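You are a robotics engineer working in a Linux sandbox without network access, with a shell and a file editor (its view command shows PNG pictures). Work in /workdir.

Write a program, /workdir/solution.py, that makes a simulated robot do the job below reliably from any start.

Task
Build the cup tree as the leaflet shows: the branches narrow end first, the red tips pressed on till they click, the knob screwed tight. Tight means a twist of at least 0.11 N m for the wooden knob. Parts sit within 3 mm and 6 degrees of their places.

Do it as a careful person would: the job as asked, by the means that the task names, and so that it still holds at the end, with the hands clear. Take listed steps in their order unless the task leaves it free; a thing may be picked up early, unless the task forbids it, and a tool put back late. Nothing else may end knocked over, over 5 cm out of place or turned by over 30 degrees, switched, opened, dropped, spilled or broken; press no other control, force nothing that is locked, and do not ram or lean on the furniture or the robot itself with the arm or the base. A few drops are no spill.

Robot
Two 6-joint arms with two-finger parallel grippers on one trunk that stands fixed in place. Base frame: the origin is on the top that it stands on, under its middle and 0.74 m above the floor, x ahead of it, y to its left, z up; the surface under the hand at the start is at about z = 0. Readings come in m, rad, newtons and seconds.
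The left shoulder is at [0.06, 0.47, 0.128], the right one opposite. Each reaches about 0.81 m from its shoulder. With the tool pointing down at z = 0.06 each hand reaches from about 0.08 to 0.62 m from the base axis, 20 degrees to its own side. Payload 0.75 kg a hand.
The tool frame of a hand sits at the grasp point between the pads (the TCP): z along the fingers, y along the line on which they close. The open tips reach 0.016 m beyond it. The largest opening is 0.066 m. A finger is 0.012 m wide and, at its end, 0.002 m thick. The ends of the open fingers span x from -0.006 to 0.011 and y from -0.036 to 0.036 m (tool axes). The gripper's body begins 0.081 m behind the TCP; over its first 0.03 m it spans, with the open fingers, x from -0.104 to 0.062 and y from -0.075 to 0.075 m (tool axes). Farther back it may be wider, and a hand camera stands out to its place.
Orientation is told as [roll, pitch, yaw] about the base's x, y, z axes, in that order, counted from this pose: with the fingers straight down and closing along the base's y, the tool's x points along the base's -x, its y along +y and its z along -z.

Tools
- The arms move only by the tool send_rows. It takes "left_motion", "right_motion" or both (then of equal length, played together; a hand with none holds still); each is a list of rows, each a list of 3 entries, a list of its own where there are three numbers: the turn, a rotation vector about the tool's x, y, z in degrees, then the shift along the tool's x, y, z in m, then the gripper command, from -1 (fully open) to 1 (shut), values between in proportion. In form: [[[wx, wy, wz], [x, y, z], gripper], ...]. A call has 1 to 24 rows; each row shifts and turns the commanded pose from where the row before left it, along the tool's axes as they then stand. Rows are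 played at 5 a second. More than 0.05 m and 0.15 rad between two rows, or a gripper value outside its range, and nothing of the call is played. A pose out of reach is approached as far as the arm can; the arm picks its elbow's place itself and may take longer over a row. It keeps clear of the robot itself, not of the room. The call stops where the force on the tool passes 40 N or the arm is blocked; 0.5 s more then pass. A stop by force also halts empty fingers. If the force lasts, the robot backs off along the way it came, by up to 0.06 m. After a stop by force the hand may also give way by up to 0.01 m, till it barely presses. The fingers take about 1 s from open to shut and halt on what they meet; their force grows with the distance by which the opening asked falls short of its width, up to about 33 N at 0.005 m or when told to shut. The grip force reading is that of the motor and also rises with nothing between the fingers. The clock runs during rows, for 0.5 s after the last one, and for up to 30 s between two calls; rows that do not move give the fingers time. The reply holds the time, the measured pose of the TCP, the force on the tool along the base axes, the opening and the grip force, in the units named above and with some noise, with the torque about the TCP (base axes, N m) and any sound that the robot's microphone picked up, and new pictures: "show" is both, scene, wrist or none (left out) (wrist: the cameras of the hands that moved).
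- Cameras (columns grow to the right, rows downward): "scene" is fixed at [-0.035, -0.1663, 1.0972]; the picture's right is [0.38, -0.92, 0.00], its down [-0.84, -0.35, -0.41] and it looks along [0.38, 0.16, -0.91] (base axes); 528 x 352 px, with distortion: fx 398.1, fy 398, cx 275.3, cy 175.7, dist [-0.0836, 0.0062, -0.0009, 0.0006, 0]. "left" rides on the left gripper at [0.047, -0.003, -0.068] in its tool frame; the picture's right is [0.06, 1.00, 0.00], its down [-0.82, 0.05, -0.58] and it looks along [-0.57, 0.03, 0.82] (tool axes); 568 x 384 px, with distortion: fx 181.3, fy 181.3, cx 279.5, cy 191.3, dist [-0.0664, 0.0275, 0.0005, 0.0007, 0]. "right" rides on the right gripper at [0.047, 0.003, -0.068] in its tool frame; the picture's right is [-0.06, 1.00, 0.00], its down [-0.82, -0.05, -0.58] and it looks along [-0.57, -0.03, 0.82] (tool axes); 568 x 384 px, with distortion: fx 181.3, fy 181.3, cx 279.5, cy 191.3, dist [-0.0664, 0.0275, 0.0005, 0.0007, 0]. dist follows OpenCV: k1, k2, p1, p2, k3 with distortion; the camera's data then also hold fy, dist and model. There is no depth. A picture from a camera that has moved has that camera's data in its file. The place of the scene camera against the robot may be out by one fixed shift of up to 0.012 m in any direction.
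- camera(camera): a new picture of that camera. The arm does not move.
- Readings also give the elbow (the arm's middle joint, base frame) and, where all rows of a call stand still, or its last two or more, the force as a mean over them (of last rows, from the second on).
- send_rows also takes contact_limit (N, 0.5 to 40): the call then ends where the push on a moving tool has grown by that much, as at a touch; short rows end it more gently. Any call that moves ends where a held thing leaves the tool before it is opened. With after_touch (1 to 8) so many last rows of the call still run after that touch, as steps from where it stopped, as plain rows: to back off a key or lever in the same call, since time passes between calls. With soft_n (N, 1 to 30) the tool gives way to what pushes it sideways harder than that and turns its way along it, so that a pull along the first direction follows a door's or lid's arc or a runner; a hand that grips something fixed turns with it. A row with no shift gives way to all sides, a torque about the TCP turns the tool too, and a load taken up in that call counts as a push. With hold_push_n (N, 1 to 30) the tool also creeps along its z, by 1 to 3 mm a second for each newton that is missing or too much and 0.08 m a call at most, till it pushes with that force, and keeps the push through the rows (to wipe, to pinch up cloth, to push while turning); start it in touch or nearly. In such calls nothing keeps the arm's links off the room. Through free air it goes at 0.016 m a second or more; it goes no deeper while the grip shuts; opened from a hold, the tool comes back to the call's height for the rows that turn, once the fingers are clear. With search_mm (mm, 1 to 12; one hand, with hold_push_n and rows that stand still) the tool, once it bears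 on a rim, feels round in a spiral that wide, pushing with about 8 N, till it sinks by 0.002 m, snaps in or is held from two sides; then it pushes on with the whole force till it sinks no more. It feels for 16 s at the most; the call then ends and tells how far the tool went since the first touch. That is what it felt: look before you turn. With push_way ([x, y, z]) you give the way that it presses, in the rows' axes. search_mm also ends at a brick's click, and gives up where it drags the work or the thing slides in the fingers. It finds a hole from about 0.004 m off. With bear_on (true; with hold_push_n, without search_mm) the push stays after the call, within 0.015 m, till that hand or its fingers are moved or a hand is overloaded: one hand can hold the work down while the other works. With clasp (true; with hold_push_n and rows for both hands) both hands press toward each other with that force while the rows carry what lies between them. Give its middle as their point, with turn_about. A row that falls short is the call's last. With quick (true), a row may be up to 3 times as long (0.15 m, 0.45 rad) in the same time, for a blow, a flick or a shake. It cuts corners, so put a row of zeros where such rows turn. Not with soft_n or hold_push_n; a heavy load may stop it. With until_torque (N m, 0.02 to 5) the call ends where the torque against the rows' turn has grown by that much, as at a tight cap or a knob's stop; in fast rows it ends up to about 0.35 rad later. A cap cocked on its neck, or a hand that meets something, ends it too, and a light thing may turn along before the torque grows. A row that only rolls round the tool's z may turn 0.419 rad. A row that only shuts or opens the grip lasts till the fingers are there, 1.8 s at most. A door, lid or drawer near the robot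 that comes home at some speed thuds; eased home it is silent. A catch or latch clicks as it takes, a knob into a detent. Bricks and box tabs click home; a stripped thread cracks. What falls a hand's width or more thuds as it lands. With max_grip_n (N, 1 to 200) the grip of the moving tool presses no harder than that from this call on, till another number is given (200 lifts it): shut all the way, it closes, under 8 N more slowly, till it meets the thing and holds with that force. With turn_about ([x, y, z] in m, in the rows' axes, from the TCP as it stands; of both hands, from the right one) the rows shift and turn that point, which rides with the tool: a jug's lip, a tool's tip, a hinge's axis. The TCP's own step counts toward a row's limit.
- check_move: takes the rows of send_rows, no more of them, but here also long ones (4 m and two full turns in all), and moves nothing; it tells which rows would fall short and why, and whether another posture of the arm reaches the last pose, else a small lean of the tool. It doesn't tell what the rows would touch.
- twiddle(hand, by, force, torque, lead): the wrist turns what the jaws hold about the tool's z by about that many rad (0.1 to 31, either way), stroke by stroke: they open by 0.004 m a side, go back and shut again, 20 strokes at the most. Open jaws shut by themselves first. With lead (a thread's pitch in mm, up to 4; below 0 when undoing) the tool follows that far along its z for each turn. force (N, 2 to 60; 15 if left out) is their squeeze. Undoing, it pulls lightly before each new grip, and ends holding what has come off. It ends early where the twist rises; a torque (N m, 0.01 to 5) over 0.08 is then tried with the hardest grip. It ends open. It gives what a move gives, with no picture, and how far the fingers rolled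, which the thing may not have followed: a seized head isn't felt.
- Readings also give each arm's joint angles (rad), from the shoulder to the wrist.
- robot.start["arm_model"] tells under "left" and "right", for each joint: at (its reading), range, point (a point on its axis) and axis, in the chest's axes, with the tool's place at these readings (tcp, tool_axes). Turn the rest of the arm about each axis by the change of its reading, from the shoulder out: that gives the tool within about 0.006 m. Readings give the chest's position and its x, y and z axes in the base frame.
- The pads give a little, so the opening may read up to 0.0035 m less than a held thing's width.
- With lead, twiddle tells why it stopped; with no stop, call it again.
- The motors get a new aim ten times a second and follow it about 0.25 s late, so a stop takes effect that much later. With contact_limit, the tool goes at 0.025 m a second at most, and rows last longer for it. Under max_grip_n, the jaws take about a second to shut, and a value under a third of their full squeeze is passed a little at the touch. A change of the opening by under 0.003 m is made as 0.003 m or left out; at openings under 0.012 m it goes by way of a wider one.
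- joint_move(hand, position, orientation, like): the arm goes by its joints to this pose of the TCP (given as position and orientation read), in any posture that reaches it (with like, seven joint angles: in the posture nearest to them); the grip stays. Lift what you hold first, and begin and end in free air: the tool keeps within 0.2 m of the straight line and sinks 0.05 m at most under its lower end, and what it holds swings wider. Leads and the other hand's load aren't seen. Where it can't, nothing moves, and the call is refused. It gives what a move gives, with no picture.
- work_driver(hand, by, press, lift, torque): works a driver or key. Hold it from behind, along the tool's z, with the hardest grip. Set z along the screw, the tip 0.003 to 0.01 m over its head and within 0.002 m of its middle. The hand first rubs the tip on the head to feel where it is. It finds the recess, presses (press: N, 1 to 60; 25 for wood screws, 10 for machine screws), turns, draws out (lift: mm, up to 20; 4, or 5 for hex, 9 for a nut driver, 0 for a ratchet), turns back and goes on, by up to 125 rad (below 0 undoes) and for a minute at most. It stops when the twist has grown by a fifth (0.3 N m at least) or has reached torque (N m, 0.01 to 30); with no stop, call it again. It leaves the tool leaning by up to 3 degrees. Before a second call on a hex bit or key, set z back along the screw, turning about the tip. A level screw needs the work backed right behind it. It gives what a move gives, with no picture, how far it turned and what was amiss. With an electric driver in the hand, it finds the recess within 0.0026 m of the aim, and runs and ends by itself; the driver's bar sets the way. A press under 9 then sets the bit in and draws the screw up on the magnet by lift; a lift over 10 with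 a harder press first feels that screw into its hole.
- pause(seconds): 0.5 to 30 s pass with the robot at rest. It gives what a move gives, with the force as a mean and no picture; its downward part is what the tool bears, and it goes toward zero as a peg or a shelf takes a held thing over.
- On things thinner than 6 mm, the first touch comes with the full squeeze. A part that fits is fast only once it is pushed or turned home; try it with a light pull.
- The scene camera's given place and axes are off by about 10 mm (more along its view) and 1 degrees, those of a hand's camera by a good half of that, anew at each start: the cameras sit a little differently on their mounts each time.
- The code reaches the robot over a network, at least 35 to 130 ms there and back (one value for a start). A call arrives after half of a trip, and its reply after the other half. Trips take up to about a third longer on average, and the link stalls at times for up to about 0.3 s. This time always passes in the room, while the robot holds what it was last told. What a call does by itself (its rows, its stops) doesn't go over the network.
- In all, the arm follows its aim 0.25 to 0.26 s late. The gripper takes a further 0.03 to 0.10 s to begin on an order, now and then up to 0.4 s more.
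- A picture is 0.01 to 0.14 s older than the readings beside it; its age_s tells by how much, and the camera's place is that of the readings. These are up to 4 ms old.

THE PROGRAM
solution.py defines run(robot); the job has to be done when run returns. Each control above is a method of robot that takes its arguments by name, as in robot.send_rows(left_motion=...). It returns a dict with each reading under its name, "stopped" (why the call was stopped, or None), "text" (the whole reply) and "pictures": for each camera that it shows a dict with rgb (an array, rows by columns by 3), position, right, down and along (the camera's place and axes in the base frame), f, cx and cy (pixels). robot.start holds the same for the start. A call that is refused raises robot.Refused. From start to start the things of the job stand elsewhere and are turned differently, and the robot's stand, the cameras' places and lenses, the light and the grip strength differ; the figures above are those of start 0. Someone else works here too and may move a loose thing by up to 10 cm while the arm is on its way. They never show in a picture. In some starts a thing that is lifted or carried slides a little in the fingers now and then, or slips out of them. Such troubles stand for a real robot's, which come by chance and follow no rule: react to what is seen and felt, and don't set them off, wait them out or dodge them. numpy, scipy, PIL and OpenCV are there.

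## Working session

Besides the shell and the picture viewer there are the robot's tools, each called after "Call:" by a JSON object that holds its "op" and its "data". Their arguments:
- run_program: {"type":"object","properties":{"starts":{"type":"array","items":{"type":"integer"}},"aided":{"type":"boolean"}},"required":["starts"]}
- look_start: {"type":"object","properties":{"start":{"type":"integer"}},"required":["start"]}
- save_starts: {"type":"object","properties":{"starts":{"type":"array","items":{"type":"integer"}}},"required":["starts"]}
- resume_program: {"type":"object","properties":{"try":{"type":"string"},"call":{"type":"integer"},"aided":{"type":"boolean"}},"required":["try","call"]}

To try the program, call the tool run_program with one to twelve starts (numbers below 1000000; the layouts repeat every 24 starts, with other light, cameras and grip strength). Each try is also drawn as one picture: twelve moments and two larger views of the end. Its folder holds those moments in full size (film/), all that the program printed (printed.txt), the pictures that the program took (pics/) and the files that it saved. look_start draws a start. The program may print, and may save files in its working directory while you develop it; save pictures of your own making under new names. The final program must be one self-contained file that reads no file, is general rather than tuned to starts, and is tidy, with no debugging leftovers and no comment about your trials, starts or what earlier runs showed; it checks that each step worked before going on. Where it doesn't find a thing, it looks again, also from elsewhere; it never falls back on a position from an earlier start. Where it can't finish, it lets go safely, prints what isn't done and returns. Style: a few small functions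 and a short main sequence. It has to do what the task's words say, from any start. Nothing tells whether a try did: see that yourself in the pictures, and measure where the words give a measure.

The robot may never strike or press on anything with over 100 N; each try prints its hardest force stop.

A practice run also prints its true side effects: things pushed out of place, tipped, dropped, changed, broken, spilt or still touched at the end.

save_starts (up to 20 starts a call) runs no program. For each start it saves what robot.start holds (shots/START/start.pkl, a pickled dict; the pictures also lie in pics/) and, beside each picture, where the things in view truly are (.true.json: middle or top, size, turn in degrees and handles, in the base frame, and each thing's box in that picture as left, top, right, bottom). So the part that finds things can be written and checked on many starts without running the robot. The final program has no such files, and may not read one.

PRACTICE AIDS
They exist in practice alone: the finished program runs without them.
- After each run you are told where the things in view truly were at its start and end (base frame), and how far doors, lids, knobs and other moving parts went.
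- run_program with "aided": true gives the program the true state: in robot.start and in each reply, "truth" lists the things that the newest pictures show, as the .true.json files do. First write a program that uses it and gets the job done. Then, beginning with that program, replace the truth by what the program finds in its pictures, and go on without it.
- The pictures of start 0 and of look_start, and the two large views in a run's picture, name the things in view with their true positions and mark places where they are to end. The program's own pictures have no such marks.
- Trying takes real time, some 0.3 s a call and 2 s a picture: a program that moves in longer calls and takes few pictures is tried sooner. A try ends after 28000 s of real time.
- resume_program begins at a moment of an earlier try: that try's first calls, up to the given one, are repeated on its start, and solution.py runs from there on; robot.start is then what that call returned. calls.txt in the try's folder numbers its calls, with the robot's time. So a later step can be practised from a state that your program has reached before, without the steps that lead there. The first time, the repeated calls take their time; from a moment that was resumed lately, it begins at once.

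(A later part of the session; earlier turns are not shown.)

```bash
cd /workdir && ls && wc -l src/* && cat mk.sh && cat ex/main.py && cat src/a_geom.py
```

```text
__pycache__
a1.py
a10.py
a11.py
a12.py
a13.py
a14.py
a15.py
a16.py
a17.py
a18.py
a19.py
a2.py
a3.py
a4.py
a5.py
a6.py
a7.py
a8.py
a9.py
an.py
core.py
coredev.py
ex
explore_lib.txt
fing.py
fing2.py
fit0.py
fit1.py
fit2.py
kin.py
mk.sh
mont.py
pics
runs
sh.py
shots
solution.py
src
start0
v
vis.py
  179 src/a_geom.py
  226 src/b_vision.py
  101 src/c_parts.py
  153 src/d_find.py
   52 src/dev.py
  166 src/e_hand.py
  107 src/f_plan.py
  128 src/g_bench.py
  144 src/h_pick.py
  237 src/i_build.py
   43 src/j_knob.py
   10 src/z_main.py
 1546 total
#!/bin/bash
# mk.sh [experiment files]: build solution.py (no argument: the final, stripped file)
cd /workdir; cat src/[a-z]_*.py > core.py; cat core.py src/dev.py > coredev.py
if [ -n "$1" ]; then cat coredev.py "$@" > solution.py; else grep -v '  #D$' core.py > solution.py; fi
python3 -m py_compile solution.py
_run=run
def run(robot):
    import traceback
    robot=Spy(robot)
    try: _run(robot)
    except Exception: traceback.print_exc(file=__import__('sys').stdout)
    finally: save()
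"""Build the cup tree: four branches, four red tips, then the wooden knob."""
import collections
import copy
import itertools

import cv2
import numpy as np
from scipy.optimize import least_squares
from scipy.sparse.csgraph import dijkstra
from scipy.spatial.transform import Rotation

X, Y, Z = np.eye(3)
RNG = np.random.default_rng(0)


class Trouble(Exception):
    """A step did not go as planned."""


# ------------------------------------------------------------------ geometry

def unit(v):
    v = np.asarray(v, float)
    return v / np.maximum(np.linalg.norm(v, axis=-1, keepdims=True), 1e-12)


def norm(v):
    return float(np.linalg.norm(v))


def turn(w):
    return Rotation.from_rotvec(w).as_matrix()


def rotvec(R):
    return Rotation.from_matrix(R).as_rotvec()


def about(axis, angle):
    """Rotation about the x (0), y (1) or z (2) axis, for one angle or an array of them."""
    i, j = (axis + 1) % 3, (axis + 2) % 3
    R = np.zeros(np.shape(angle) + (3, 3))
    R[..., axis, axis] = 1
    R[..., i, i] = R[..., j, j] = np.cos(angle)
    R[..., j, i] = np.sin(angle)
    R[..., i, j] = -R[..., j, i]
    return R


def swing(a, b):
    """The least rotation that takes direction a to direction b."""
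    c = np.cross(a, b)
    return turn(unit(c) * np.arctan2(norm(c), a @ b))


def wrap(angle, period=2 * np.pi):
    return (angle + period / 2) % period - period / 2


def heading(angle):
    return np.array([np.cos(angle), np.sin(angle), 0.0])


def bearing(v):
    return np.arctan2(v[1], v[0])


class Pose:
    """A rigid placement; a @ b chains two, a @ points carries points."""

    def __init__(self, p=(0, 0, 0), R=np.eye(3)):
        self.p, self.R = np.array(p, float), np.array(R, float)

    def __matmul__(self, other):
        if isinstance(other, Pose):
            return Pose(self.R @ other.p + self.p, self.R @ other.R)
        return np.asarray(other, float) @ self.R.T + self.p

    def __add__(self, shift):
        return Pose(self.p + shift, self.R)

    @property
    def inv(self):
        return Pose(-self.p @ self.R, self.R.T)

    @property
    def z(self):
        return self.R[:, 2]

    @property
    def yaw(self):
        return bearing(self.R[:, 0])

    @property
    def upright(self):
        """The same place and yaw, flat on the table."""
        return Pose(self.p * [1, 1, 0], about(2, self.yaw))

    def spun(self, angle):
        return Pose(self.p, self.R @ about(2, angle))

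    def turned(self, R, pivot):
        return Pose(pivot + R @ (self.p - pivot), R @ self.R)

    def towards(self, other, share):
        w = rotvec(self.R.T @ other.R)
        return Pose(self.p + share * (other.p - self.p), self.R @ turn(share * w))

    def gap(self, other):
        return norm(other.p - self.p), norm(rotvec(self.R.T @ other.R))


# ---------------------------------------------------------------- kinematics

UPPER_ARM, UPPER_BEND, FOREARM, WRIST_TO_TCP = 0.3059, 0.196, 0.3, 0.1997
JOINT_LOW = np.array([-3.05, -1.81, 0.035, -3.05, -1.83, -3.05])
JOINT_HIGH = np.array([3.05, 1.22, 3.10, 3.05, 2.199, 3.05])
FLANGE = about(1, np.pi / 2)
FINGERS_DOWN = np.diag([-1.0, 1.0, -1.0])


class Linkage:
    """The six-joint arm on one side; the left one mirrors the right.
    `offsets` (of the joints) and `bias` (of the tool) tell how it differs from its readings."""

    def __init__(self, side):
        self.mirror = -1 if side == "left" else 1
        self.shoulder = np.array([0.06, -0.47 * self.mirror, 0.128])
        self.offsets, self.bias = np.zeros(6), Pose()

    def links(self, postures):
        """Elbow, wrist, tool position and tool axes for one posture or an array of them."""
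        q = (postures + self.offsets).T
        waist = about(2, self.mirror * q[0])
        elbow = self.shoulder + UPPER_ARM * (waist @ about(1, q[1] + UPPER_BEND))[..., 2]
        fore = waist @ about(1, q[1] + q[2] - np.pi / 2)
        wrist = elbow + FOREARM * fore[..., 0]
        R = fore @ about(0, self.mirror * q[3]) @ about(1, q[4]) @ about(0, self.mirror * q[5]) @ FLANGE
        return elbow, wrist, wrist + R @ (WRIST_TO_TCP * Z + self.bias.p), R @ self.bias.R

    def tool(self, q):
        return Pose(*self.links(q)[2:])

    def joints(self, pose):
        """Joint readings for a tool pose, or None beyond the arm's length."""
        pose = pose @ self.bias.inv
        w = pose.p - WRIST_TO_TCP * pose.z - self.shoulder
        out, span = np.hypot(w[0], w[1]), norm(w)
        if not 0.05 < span < UPPER_ARM + FOREARM - 1e-4:
            return None
        waist = np.arctan2(w[1], w[0])
        up = np.arctan2(out, w[2]) - np.arccos((UPPER_ARM ** 2 + span ** 2 - FOREARM ** 2) / (2 * UPPER_ARM * span))
        fore = np.arctan2(UPPER_ARM * np.cos(up) - w[2], out - UPPER_ARM * np.sin(up))
        M = (about(2, waist) @ about(1, fore)).T @ pose.R @ FLANGE.T
        q = [self.mirror * waist, up - UPPER_BEND, fore + np.pi / 2 - up + UPPER_BEND,
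             self.mirror * np.arctan2(M[1, 0], -M[2, 0]), np.arccos(np.clip(M[0, 0], -1, 1)),
             self.mirror * np.arctan2(M[0, 1], M[0, 2])]
        return q - self.offsets

    def torques(self, q, point, force):
        """The joint torques that put this force on a point that rides with the tool."""
        return np.array([(self.tool(q + 1e-5 * e) @ point - self.tool(q) @ point) @ force for e in np.eye(6)]) / 1e-5

    def ease(self, postures):
        """How far (about rad) the worst of these postures is from limits and singular postures."""
        if postures is None:
            return -1.0
        q = np.atleast_2d(postures)
        wrist = self.links(q)[1] - self.shoulder
        margins = [q - JOINT_LOW, JOINT_HIGH - q, q[:, 2] - 0.3, q[:, 4] - 0.25, 2.5 - abs(q[:, 3]),
                   5 * (np.hypot(*wrist.T[:2]) - 0.1), 10 * (0.604 - np.linalg.norm(wrist, axis=1))]
        return min(margin.min() for margin in margins)

    def through(self, poses):
        """Postures for a run of poses, or None if one is out of reach or the wrist would flip."""
        postures = [self.joints(pose) for pose in poses]
        if any(q is None for q in postures) or abs(np.diff(postures, axis=0)).max(initial=0) > 1:
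            return None
        return np.array(postures)
```

```bash
cd /workdir && cat src/b_vision.py src/c_parts.py
```

```text
# ------------------------------------------------- pictures and edge fitting

class View:
    """A picture with its camera's pose; `blind` marks pixels to leave out."""

    def __init__(self, picture, pose):
        self.rgb = cv2.GaussianBlur(picture["rgb"].astype(np.float32), (0, 0), 0.5)
        self.pose = pose
        self.focus = np.array([picture["f"], picture.get("fy", picture["f"])])
        self.centre = np.array([picture["cx"], picture["cy"]])
        self.lens = np.array(picture.get("dist", np.zeros(5)), float)
        self.blind = np.zeros(self.rgb.shape[:2], np.uint8)

    def moved_to(self, pose):
        """The same picture with another camera pose."""
        other = copy.copy(self)
        other.pose = pose
        return other

    def _pixel(self, xy):
        k1, k2, p1, p2, k3 = self.lens[:5]
        x, y = xy[..., 0], xy[..., 1]
        r2 = np.minimum(x * x + y * y, 6.0)
        scale = 1 + r2 * (k1 + r2 * (k2 + r2 * k3))
        bent = np.stack([x * scale + 2 * p1 * x * y + p2 * (r2 + 2 * x * x),
                         y * scale + 2 * p2 * x * y + p1 * (r2 + 2 * y * y)], -1)
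        return bent * self.focus + self.centre

    def project(self, points):
        c = (np.asarray(points) - self.pose.p) @ self.pose.R
        return self._pixel(c[..., :2] / np.maximum(c[..., 2:], 1e-3))

    def ray(self, uv):
        xy = (np.asarray(uv, float) - self.centre) / self.focus
        for _ in range(20):
            xy = xy + 0.7 * (uv - self._pixel(xy)) / self.focus
        return unit(np.concatenate([xy, np.ones_like(xy[..., :1])], -1) @ self.pose.R.T)

    def at_height(self, uv, z):
        ray = self.ray(uv)
        return self.pose.p + ray * (z - self.pose.p[2]) / np.minimum(ray[..., 2:], -1e-3)

    def shows(self, uv):
        rows, columns = self.blind.shape
        u, v = np.round(np.clip(uv, -9, 9999)).astype(int).T
        inside = (u > 1) & (v > 1) & (u < columns - 2) & (v < rows - 2)
        return (inside & (self.blind[v * inside, u * inside] == 0)).T


def sample(image, uv):
    uv = uv.astype(np.float32)
    return cv2.remap(image, uv[..., 0], uv[..., 1], cv2.INTER_LINEAR, borderMode=cv2.BORDER_REPLICATE)


def beyond(excess):
    """Signed distance from a solid, given how far a point lies outside each pair of its faces."""
    return np.sqrt((np.maximum(excess, 0) ** 2).sum(-1)) + np.minimum(excess.max(-1), 0)


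class Block:
    """A box with its middle at `pose`."""

    def __init__(self, pose, size):
        self.pose, self.size = pose, np.array(size, float)

    def distance(self, points):
        return beyond(abs((points - self.pose.p) @ self.pose.R) - self.size / 2)


class Rod:
    """A solid cylinder from `start` to `end`. Its sides and the listed rings
    (place along it from 0 to 1, radius, shade) show as edges. A shade of +1 says
    that the outside is the brighter, 0 that it may be either."""

    def __init__(self, start, end, radius, shade=0, rings=(), step=0.003):
        self.start, self.end = np.array(start, float), np.array(end, float)
        self.radius, self.shade, self.rings, self.step = radius, shade, rings, step
        self.length, self.axis = norm(self.end - self.start), unit(self.end - self.start)

    def placed(self, pose):
        return Rod(pose @ self.start, pose @ self.end, self.radius, self.shade, self.rings, self.step)

    def distance(self, points):
        w = points - (self.start + self.end) / 2
        along = w @ self.axis
        across = np.sqrt(np.maximum((w * w).sum(-1) - along ** 2, 0))
        return beyond(np.stack([abs(along) - self.length / 2, across - self.radius], -1))

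    def edges(self, eye):
        """Rows of point, tangent, outward direction and shade, as seen from `eye`."""
        away = eye - self.start - self.axis * ((eye - self.start) @ self.axis)
        u = unit(away + 1e-9 * np.cross(self.axis, [0.6, 0.7, 0.2]))
        v = np.cross(self.axis, u)
        c = min(self.radius / max(norm(away), 1e-9), 1.0)
        n = int(self.length / self.step) if c < 1 else 0
        along = self.start + np.outer((np.arange(n) + 0.5) / max(n, 1), self.end - self.start)
        rows = [np.c_[along + self.radius * out, np.tile(np.r_[self.axis, out, self.shade], (n, 1))]
                for out in (c * u + s * np.sqrt(1 - c * c) * v for s in (1, -1))]
        for place, radius, shade in self.rings:
            n = int(np.clip(2800 * radius, 16, 90))
            t = np.arange(n)[:, None] * 2 * np.pi / n
            out = np.cos(t) * u + np.sin(t) * v
            middle = self.start + place * (self.end - self.start)
            rows.append(np.c_[middle + radius * out, np.cross(self.axis, out), out, np.full(n, shade)])
        return np.vstack(rows)

    def hides(self, points, eye, swell=-0.0003):
        w, d = points - self.start, eye - points
        wa, da = w @ self.axis, d @ self.axis + 1e-12
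        wp, dp = w - np.outer(wa, self.axis), d - np.outer(da, self.axis)
        a, b = (dp * dp).sum(1) + 1e-12, (wp * dp).sum(1)
        disc = b * b - a * ((wp * wp).sum(1) - (self.radius + swell) ** 2)
        root = np.sqrt(np.maximum(disc, 0))
        t0, t1 = (-swell - wa) / da, (self.length + swell - wa) / da
        enter = np.maximum(np.maximum((-b - root) / a, np.minimum(t0, t1)), 0)
        leave = np.minimum(np.minimum((-b + root) / a, np.maximum(t0, t1)), 1)
        return (disc > 0) & (leave > enter)


class Line:
    """A straight edge that hides nothing."""

    def __init__(self, start, end, outward, count, shade=1):
        t = np.linspace(0.08, 0.95, count)[:, None]
        self.rows = np.c_[start + t * (end - start), np.tile(np.r_[unit(end - start), outward, shade], (count, 1))]

    def edges(self, eye):
        return self.rows

    def hides(self, points, eye):
        return np.zeros(len(points), bool)


def outline(view, shape, pose, blockers=()):
    """The shape's visible edge points: place, pixel, outward normal in the picture, shade."""
    eye = pose.inv @ view.pose.p
    rows = np.vstack([part.edges(eye) for part in shape])
    rows = rows[~np.any([part.hides(rows[:, :3], eye) for part in shape], 0)]
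    points = pose @ rows[:, :3]
    uv = view.project(points)
    keep = view.shows(uv)
    for rod in blockers:
        keep &= ~rod.hides(points, view.pose.p, swell=0.0015)
    rows, points, uv = rows[keep], points[keep], uv[keep]
    normal = unit(view.project(points + 1e-4 * rows[:, 3:6] @ pose.R.T) - uv)[:, ::-1] * [1, -1]
    outward = view.project(points + 1e-4 * rows[:, 6:9] @ pose.R.T) - uv
    normal *= np.where((outward * normal).sum(1) < 0, -1, 1)[:, None]
    return points, uv, normal, rows[:, 9]


def contrast(view, uv, normal, shade, reach):
    """Edge strength (0 to 1) at half-pixel steps across each edge point."""
    across = np.arange(-reach - 1, reach + 1.01, 0.5)[None, :, None] * normal[:, None]
    tangent = normal[:, ::-1] * [-1, 1]
    line = sum(sample(view.rgb, (uv + s * tangent)[:, None] + across) for s in (-1, 0, 1)) / 3
    step = line[:, 4:] - line[:, :-4]
    level = cv2.blur(line.mean(2), (13, 1))[:, 2:-2] + 12
    strength = np.linalg.norm(step, axis=2) / level
    strength *= np.where(shade[:, None] * step.mean(2) < 0, 0.3, 1)
    return strength / (strength + 0.25)


def freedom(shifts=(), turns=()):
    """The motions a fit may use, each given as one standard deviation."""
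    return np.array([np.r_[s, 0, 0, 0] for s in shifts] + [np.r_[0, 0, 0, t] for t in turns]).T


class Fit:
    """Moves a guessed pose until the edges of a shape lie on edges of pictures.
    `sights` lists (view, shape, blockers); `free` comes from freedom()."""

    def __init__(self, sights, guess, pivot, free, search=(12, 5)):
        self.sights, self.guess, self.pivot, self.free = sights, guess, np.array(pivot, float), free
        self.x = np.zeros(free.shape[1])
        self.match, self.count = 0.0, 0
        for k, reach in enumerate(search):
            self._search(reach, reach / search[0])
        for blur in (1.8, 1.3, 1.0, 0.8, 0.7):
            self._refine(blur)
        self.pose = self._pose(self.x)

    def _pose(self, x):
        twist = self.free @ x
        return self.guess.turned(turn(twist[3:]), self.pivot) + twist[:3]

    def _measure(self, reach):
        pose = self._pose(self.x)
        pivot = self.pivot + (self.free @ self.x)[:3]
        slopes, strengths = [np.zeros((0, len(self.x)))], [np.zeros((0, 4 * reach + 1))]
        for view, shape, blockers in self.sights:
            points, uv, normal, shade = outline(view, shape, pose, blockers)
            if len(points):
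                moves = [t[:3] + np.cross(t[3:], points - pivot) for t in self.free.T]
                slopes.append(np.stack([((view.project(points + 0.01 * m) - uv) * normal).sum(1) * 100 for m in moves], 1))
                strengths.append(contrast(view, uv, normal, shade, reach))
        return np.vstack(slopes), np.vstack(strengths)

    def _search(self, reach, width):
        slope, strength = self._measure(reach)
        if len(slope) < 8:
            return
        strength = cv2.GaussianBlur(strength, (0, 0), sigmaX=reach / 5, sigmaY=0.01)
        strength[:, [0, -1]] = strength.mean(1, keepdims=True)
        tries = np.vstack([0 * self.x, RNG.normal(size=(500 * len(self.x), len(self.x))) * 1.2 * width])
        for _ in range(5):
            at = np.clip(np.round(2 * (tries @ slope.T + reach)).astype(int), 0, 4 * reach)
            score = 2 * strength[np.arange(len(slope)), at].sum(1) - 0.5 * ((tries + self.x) ** 2).sum(1)
            best = tries[np.argsort(-score)[:30]]
            mix = RNG.normal(size=(600, len(best))) / np.sqrt(len(best))
            tries = np.vstack([best, best[RNG.integers(10, size=600)] + 0.7 * mix @ (best - best.mean(0))])
        self.x = self.x + best[0]

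    def _refine(self, blur):
        slope, strength = self._measure(4)
        before, here, after = strength[:, :-2], strength[:, 1:-1], strength[:, 2:]
        peak = (here >= before) & (here > after)
        at = np.arange(-3.5, 3.6, 0.5) + peak * 0.25 * (before - after) / np.minimum(before - 2 * here + after, -1e-9)
        weight = peak * here ** 2 * np.exp(-0.5 * (at / blur) ** 2)
        total = weight.sum(1)
        offset, trust = (weight * at).sum(1) / (total + 1e-9), total / (total + 0.08)
        normal = slope.T @ (slope * trust[:, None]) + np.eye(len(self.x))
        self.x = self.x + np.linalg.solve(normal, slope.T @ (trust * offset) - self.x)
        self.spread = self.free @ np.linalg.inv(normal) @ self.free.T
        self.count, self.match = len(trust), trust.sum() / max(len(trust), 1)


# ----------------------------------------------------------------- the parts

BASE_RADIUS, POST_TOP, STUD_TOP = 0.065, 0.2, 0.211
SLANT = np.radians(44.5)
STAND_MIDDLE = 0.1 * Z


def socket(k):
    """The mouth of socket k in the stand's frame: z points out of it, x up towards the post."""
    R = about(2, k * np.pi / 2) @ about(1, SLANT) @ about(2, np.pi)
    return Pose(0.0315 * heading(k * np.pi / 2) + (0.1559 if k % 2 else 0.1008) * Z, R)


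SOCKETS = [socket(k) for k in range(4)]
ROUND_STAND = [Rod(0 * Z, 0.0065 * Z, BASE_RADIUS, rings=[(0, BASE_RADIUS, 1), (1, BASE_RADIUS, 0)], step=1),
               Rod(0.0065 * Z, 0.0195 * Z, 0.015, rings=[(1, 0.015, 0)], step=0.006),
               Rod(0.02 * Z, POST_TOP * Z, 0.0109, rings=[(1, 0.0109, 0)], step=0.004),
               Rod(POST_TOP * Z, STUD_TOP * Z, 0.0035, rings=[(1, 0.0035, 0)])]
ROUND_STAND += [Rod(z * Z, (z + 0.0292) * Z, 0.013, 1, [(0, 0.013, 0), (1, 0.013, 0)]) for z in (0.0556, 0.1114)]
STAND = ROUND_STAND + [Rod(s.p - 0.04 * s.z, s.p, 0.0084, 1, [(1, 0.0084, 0), (1, 0.0052, 1)], 0.002) for s in SOCKETS]

# A part's frame sits in the end that goes on first, with z towards its other end.
# `grasp` is the place along it that the pads take, `width` what the fingers then read.
Kind = collections.namedtuple("Kind", "name length radius grasp width shape")
BRANCH = Kind("branch", 0.09, 0.0062, 0.074, 0.0114, [
    Rod(0 * Z, 0.022 * Z, 0.0051, rings=[(0, 0.0051, 0)], step=0.002),
    Rod(0.026 * Z, 0.09 * Z, 0.0062, rings=[(1, 0.0062, 0), (1, 0.0052, 1)])])
TIP = Kind("red tip", 0.019, 0.009, 0.017, 0.0166, [
    Rod(0 * Z, 0.015 * Z, 0.009, rings=[(0, 0.009, 0), (1, 0.009, 0)], step=0.0012),
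    Rod(0.015 * Z, 0.019 * Z, 0.004, rings=[(1, 0.004, 0)], step=1)])
KNOB = Kind("knob", 0.035, 0.017, 0.028, 0.0322, [
    Rod(0 * Z, 0.013 * Z, 0.0115, rings=[(0, 0.0115, 0)], step=0.002),
    Rod(0.018 * Z, 0.03 * Z, 0.017, rings=[(0, 0.017, 0), (1, 0.017, 0)], step=0.002),
    Rod(0.03 * Z, 0.035 * Z, 0.011, rings=[(1, 0.011, 0)], step=1)])
SOCKET_DEPTH, TIP_DEPTH, TIP_SLIDE = 0.022, 0.015, 0.011

HOLDER_SIZE = np.array([0.182, 0.048, 0.024])
SLOTS = [Pose([x, 0, 0.006]) for x in (-0.069, -0.023, 0.023, 0.069)]
LEAFLET = Pose(R=about(1, np.radians(20))) @ Pose([0.02, 0, 0.142])
LEAFLET_SIZE = np.array([0.04, 0.42, 0.284])


def placed(shape, pose):
    return [rod.placed(pose) for rod in shape]


class Part:
    """A branch, tip or knob. Its pose is in the frame of what bears it: the table, a hand or the stand."""

    def __init__(self, kind, pose):
        self.kind, self.pose = kind, pose

    @property
    def rods(self):
        return placed(self.kind.shape, self.pose)

    @property
    def middle(self):
        return self.pose @ (self.kind.length / 2 * Z)

    @property
    def spheres(self):
        length, radius = self.kind.length, self.kind.radius
        return [np.r_[self.pose @ (z * Z), radius] for z in np.linspace(radius, length - radius, int(length / radius / 1.5))]


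# Per finger: corners of its tip (camera side first), then a point far back on the edge from each.
FINGER_POINTS = {-1: np.array([[8.9, 0.55, 17.7], [-0.75, -0.05, 16.2], [15.2, 15.6, -15], [-19.9, 5.3, -35]]) / 1000,
                 1: np.array([[9.15, 0.5, 17.35], [-0.55, -0.15, 15.95], [15.95, 13.8, -15], [-18.6, 4.9, -35]]) / 1000}
PAD = np.array([0.0035, 0, 0.006])


def finger_points(side, opening):
    return (FINGER_POINTS[side] + Y * opening / 2) * [1, side, 1]


def finger_shape(opening):
    lines = []
    for side in (-1, 1):
        near, far, near_back, far_back = finger_points(side, opening)
        lines += [Line(near, near_back, X + side * Y, 16), Line(near, far, Z - side * Y, 6),
                  Line(far, far_back, -X - side * Y, 16)]
    return lines


def blank_fingers(view):
    """Mark the pixels that the fingers cover."""
    rows, columns = view.blind.shape
    for side, border in ((-1, 0), (1, columns)):
        near, far, near_back, far_back = view.project(view.tool @ finger_points(side, view.opening))
        low = far + (far_back - far) * (rows - far[1]) / max(far_back[1] - far[1], 1)
        corners = [near, far, low, (border, rows), (border, near_back[1] - 12), near_back]
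        cv2.fillPoly(view.blind, [np.round(corners).astype(np.int32)], 1)
    view.blind = cv2.dilate(view.blind, np.ones((5, 5), np.uint8))


# The robot's own camera pole and the feet of its arms.
ROBOT = [Block(Pose([-0.15, 0, 0.6]), [0.36, 0.07, 1.2]), Rod(0 * Z, 0.06 * Z, 0.05)]
ROBOT += [Rod([0.06, y, 0], [0.06, y, z], radius) for y in (-0.47, 0.47) for z, radius in ((0.025, 0.105), (0.16, 0.06))]
```

```bash
cd /workdir && cat src/e_hand.py src/f_plan.py
```

```text
# ------------------------------------------------------------------ the hand

FULL_OPENING = 0.066
ARM_ERRORS = np.repeat([0.006, 0.035, 0.002, 0.006], 3)
ARM_NOISE = np.diag(np.repeat([0.0005, 0.003], 3) ** 2)


def picture_pose(picture):
    axes = np.c_[picture["right"], picture["down"], picture["along"]]
    return Pose(picture["position"], Rotation.from_matrix(axes).as_matrix())


def straight(start, goal, step=0.02):
    """Poses on the straight way from start to goal, both included."""
    shift, angle = start.gap(goal)
    n = max(1, int(np.ceil(max(shift / step, angle / 0.1))))
    return [start.towards(goal, k / n) for k in range(n + 1)]


class Hand:
    """One arm with its gripper and camera. `aim` is the posture it was last told, `q` the one it reads.
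    A joint rests `sag` short of its aim, give or take the `band` within which its friction holds it."""

    def __init__(self, robot, side):
        self.robot, self.side = robot, side
        self.motors, self.arm = Linkage(side), Linkage(side)
        self.part, self.heard = None, []
        self.read(robot.start)
        self.forget_aim()
        self.camera = self.pose.inv @ picture_pose(robot.start["pictures"][side])
        self.grip = 1 - 2 * min(self.opening / FULL_OPENING, 1)

    @property
    def pose(self):
        return self.arm.tool(self.q)

    @property
    def aimed(self):
        return self.arm.tool(self.aim)

    @property
    def band(self):
        reach = norm((self.arm.links(self.q)[1] - self.arm.shoulder)[:2])
        return np.array([2.2, 3.5 + 19 * reach, 5.5, 2.5, 3, 2.2]) / 1000

    def read(self, reply):
        self.reply = reply
        self.q = np.delete(reply[self.side + "_joint angles"], 2)
        self.force = np.array(reply[self.side + "_force"])
        self.opening = reply[self.side + "_grip_width"]
        self.heard.append(str(reply.get("heard")))
        return reply

    def forget_aim(self):
        self.aim, self.sag = self.q.copy(), np.zeros(6)

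    def play(self, postures, touching=False, **options):
        """Send one row for each posture. False if the arm stopped or fell short."""
        for first in range(0, len(postures), 24):
            rows, before = [], self.q
            for q in postures[first:first + 24]:
                step = self.motors.tool(self.aim).inv @ self.motors.tool(q)
                rows.append([np.degrees(rotvec(step.R)).tolist(), step.p.tolist(), float(self.grip)])
                self.aim = q
            reply = self.read(self.robot.send_rows(**{self.side + "_motion": rows}, **options))
            if self.part and self.opening < self.part.kind.width - 0.004:
                self.forget_aim()
                name, self.part = self.part.kind.name, None
                raise Trouble("the %s slipped out of the fingers" % name)
            if reply["stopped"] or "out of reach" in reply["text"]:
                self.forget_aim()
                return False
            if not touching:
                moved, lag, band = self.q - before, self.aim - self.q, self.band
                trust = np.interp(abs(moved), [0.0015, 0.003, 0.03], [0, 0.5, 1])
                self.sag = np.clip(self.sag + trust * (lag - band * np.sign(moved) - self.sag), lag - band, lag + band)
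        return True

    def follow(self, corners, **options):
        """Go through these postures, along straight lines in joint space."""
        postures = []
        for a, b in zip([self.aim] + list(corners), corners):
            for n in itertools.count(1):
                line = np.linspace(a, b, n + 1)
                poses = [self.motors.tool(q) for q in line]
                if (np.max([p.gap(q) for p, q in zip(poses, poses[1:])], 0) < [0.04, 0.135]).all():
                    break
            postures += list(line[1:])
        return self.play(postures, **options)

    def slide(self, goal, step=0.02, **options):
        """Move the commanded pose straight to the goal."""
        postures = self.arm.through(straight(self.aimed, goal, step))
        if self.arm.ease(postures) < -0.06:
            raise Trouble("the %s hand cannot go that way" % self.side)
        return self.play(postures[1:], **options)

    def shift(self, by, step=0.02, **options):
        return self.slide(self.aimed + by, step, **options)

    def posture_for(self, goal):
        posture = self.arm.joints(goal)
        if posture is None:
            raise Trouble("the %s hand cannot reach that far" % self.side)
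        return posture

    def steer(self, goal, step=0.015, **options):
        """Move the measured pose straight to the goal, allowing for the joints' sag and friction."""
        wanted = self.posture_for(goal)
        way = np.where(abs(wanted - self.q) > 0.0011, np.sign(wanted - self.q), 0)
        return self.slide(self.arm.tool(wanted + self.sag + self.band * way), step, **options)

    def nudge(self, goal, shake=0.9):
        """A small step in touch with something. The joints are shaken loose, so that the hand yields to it."""
        aim, swing = self.posture_for(goal) + self.sag, shake * self.band * [1, 1, -1, 1, 1, -1]
        return self.play([aim + share * swing for share in (1, -1, 1, -0.8, 0)], touching=True)

    def settle(self, goal, point=PAD, within=0.0008, tries=6):
        """Steer until a point that rides with the tool is where the goal puts it."""
        for _ in range(tries):
            if norm(self.pose @ point - goal @ point) < within and self.pose.gap(goal)[1] < 0.012:
                break
            if not self.steer(goal):
                raise Trouble("the %s hand was stopped" % self.side)

    def set_opening(self, width, **options):
        self.grip = float(np.clip(1 - 2 * width / FULL_OPENING, -1, 1))
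        self.play([self.aim], **options)

    def look(self):
        """A new picture from the hand's camera."""
        picture = self.robot.camera(camera=self.side)["pictures"][self.side]
        view = View(picture, self.pose @ self.camera)
        view.tool, view.q, view.opening = self.pose, self.q, self.opening
        blank_fingers(view)
        return view

    def calibrate_camera(self, views):
        """Find the camera's true place on the hand from the fingers in its pictures."""
        sights = []
        for view in views:
            local = view.moved_to(self.camera)
            local.blind = 0 * view.blind
            sights.append((local, finger_shape(view.opening), ()))
        free = freedom((self.camera.R * [0.0035, 0.0035, 0.007]).T, 0.006 * np.eye(3))
        fit = Fit(sights, Pose(), self.camera.p, free, search=(45, 18, 7))
        if fit.match > 0.55:
            self.camera = fit.pose.inv @ self.camera
        return fit

    def calibrate_arm(self, sightings, stand):
        """Fit the arm's errors to sightings of the stand: (posture, stand in the tool's frame, spread).
        Returns the stand's pose."""
        def errors(x):
            e = x[:12] * ARM_ERRORS
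            self.arm.offsets, self.arm.bias = e[:6], Pose(e[6:9], turn(e[9:]))
            upright = Pose(stand.p + 0.03 * np.r_[x[12:14], 0], stand.R @ about(2, 0.2 * x[14]))
            rows = [x]
            for q, seen, spread in sightings:
                found = self.arm.tool(q) @ seen
                miss = np.r_[found @ STAND_MIDDLE - upright @ STAND_MIDDLE, rotvec(found.R @ upright.R.T)]
                rows.append(np.linalg.solve(np.linalg.cholesky(spread + ARM_NOISE), miss))
            return np.concatenate(rows), upright
        return errors(least_squares(lambda x: errors(x)[0], np.zeros(15), loss="soft_l1", f_scale=2).x)[1]


# ------------------------------------------------------------- finding a way

# Spheres (x, y, z, radius) that cover the gripper's body, and those of one finger.
BODY_SPHERES = np.array(
    [(x, y, -0.103, 0.024) for x in (-0.035, 0, 0.036) for y in (-0.053, -0.018, 0.018, 0.053)]
    + [(x, y, z, 0.027) for x in (-0.08, -0.055) for y in (-0.02, 0.02) for z in (-0.106, -0.135, -0.16)]
    + [(0.045, 0, -0.085, 0.022), (0, 0, -0.145, 0.055), (0, 0, -0.2, 0.048)])
FINGER_SPHERES = np.array([(0.0015, 0.002, 0.013, 0.004), (0.0065, 0.002, 0.013, 0.004), (0.003, 0.004, 0.005, 0.007),
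                           (0.002, 0.005, -0.005, 0.01), (0, 0.007, -0.018, 0.014), (-0.002, 0.01, -0.037, 0.02),
                           (-0.002, 0.012, -0.06, 0.026)])
JOINT_WEIGHT = np.array([0.45, 0.45, 0.35, 0.16, 0.2, 0.1])
ROOM = 0.022


class Space:
    """The room that one arm has among obstacles, with this opening and what the hand holds."""

    def __init__(self, arm, obstacles, opening, carried=()):
        self.arm, self.obstacles = arm, obstacles
        fingers = [(FINGER_SPHERES + [0, opening / 2, 0, 0]) * [1, side, 1, 1] for side in (-1, 1)]
        self.spheres = np.vstack([BODY_SPHERES, *fingers, *carried])

    def clearance(self, postures):
        """The least distance to the table or an obstacle for each posture."""
        elbow, wrist, p, R = self.arm.links(np.atleast_2d(postures))
        links = [elbow + (wrist - elbow) * t for t in (0, 0.2, 0.4, 0.6, 0.8)]
        centres = np.concatenate([p[:, None] + self.spheres[:, :3] @ R.transpose(0, 2, 1), np.stack(links, 1)], 1)
        radii = np.r_[self.spheres[:, 3], [0.048] * len(links)]
        gaps = [centres[..., 2]] + [thing.distance(centres) for thing in self.obstacles]
        return (np.min(gaps, 0) - radii).min(1)

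    def room(self, poses):
        """Postures for a run of poses and the least clearance on it; -1 where the arm is not at ease."""
        postures = self.arm.through(poses)
        return postures, self.clearance(postures).min() if self.arm.ease(postures) > 0.04 else -1

    def route(self, start, goal):
        """The corners of a short clear way between two postures."""
        ends = np.array([start, goal])
        slack = np.minimum(self.clearance(ends) - 0.002, ROOM)

        def clear(a, b):
            line = np.linspace(a, b, 2 + int(norm((b - a) * JOINT_WEIGHT) / 0.01))
            from_ends = np.linalg.norm((line[:, None] - ends) * JOINT_WEIGHT, axis=2)
            needed = np.minimum((slack + 0.15 * from_ends).min(1), ROOM)
            return self.arm.ease(line) > min(self.arm.ease(ends), 0.03) - 0.02 and (self.clearance(line) > needed).all()

        if clear(start, goal):
            return [goal]
        for spread in (0.25, 0.5, 0.8):
            nodes = np.vstack([ends, self._waypoints(ends, spread)])
            length = np.linalg.norm((nodes[:, None] - nodes) * JOINT_WEIGHT, axis=2) + 0.02
            checked = set()
            for _ in range(150):
                way, before = [1], dijkstra(length, indices=0, return_predecessors=True)[1]
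                while way[0] > 0:
                    way.insert(0, before[way[0]])
                if way[0] < 0:
                    break
                for i, j in zip(way, way[1:]):
                    if (i, j) not in checked and not clear(nodes[i], nodes[j]):
                        length[i, j] = length[j, i] = 0
                        break
                    checked.add((i, j))
                else:
                    return list(nodes[way[1:]])
        raise Trouble("no clear way for the arm")

    def _waypoints(self, ends, spread):
        backed = [self.arm.joints(pose + far * way) for pose in map(self.arm.tool, ends)
                  for way in (Z, -pose.z, unit(Z - pose.z)) for far in (0.03, 0.07, 0.13)]
        between = ends[0] + RNG.random((80, 1)) * (ends[1] - ends[0]) + spread * RNG.normal(size=(80, 6))
        nodes = np.array([q for q in backed + list(between) if self.arm.ease(q) > 0.03] + [ends[0]])
        return nodes[self.clearance(nodes) > ROOM / 2][:45]


def viewpoint(hand, target, distance, side, tilt, roll=0.0):
    """A tool pose whose camera has the target in the part of its picture that the fingers leave free."""
    R = about(2, side) @ about(1, tilt + np.pi) @ about(2, roll - np.pi / 2)
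    return Pose(target - distance * R[:, 2], R @ about(0, -0.4)) @ hand.camera.inv


def vantages(hand, space, target, distance, most_tilt=0.9):
    """Postures with a view of the target from about this distance, those from right above first."""
    tries = RNG.uniform([0.9 * distance, -np.pi, 0, -0.3], [1.25 * distance, np.pi, most_tilt, 0.3], (1500, 4))
    postures = [hand.arm.joints(viewpoint(hand, target, *t)) for t in tries[np.argsort(tries[:, 2])]]
    postures = np.array([q for q in postures if hand.arm.ease(q) > 0.1]).reshape(-1, 6)
    return postures[space.clearance(postures) > ROOM] if len(postures) else postures


Way = collections.namedtuple("Way", "merit spin tool postures roomy")


def best_way(space, target, hold, offsets, spins, liking=lambda tool, q: 0):
    """The best spin about the target's axis with which a tool that holds a part like this can bring it to
    each of these offsets from the target; None if there is none."""
    ways = []
    for spin in spins:
        tool = target.spun(spin) @ hold.inv
        postures, room = space.room([tool + offset for offset in offsets])
        if room > 0:
            ease = space.arm.ease(postures)
            merit = 100 * min(room, 0.012) + 4 * min(ease, 0.3) + liking(tool, postures[-1])
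            ways.append(Way(merit, spin, tool, postures, room > 0.005 and ease > 0.15))
    return max(ways, key=lambda way: way.merit, default=None)
```

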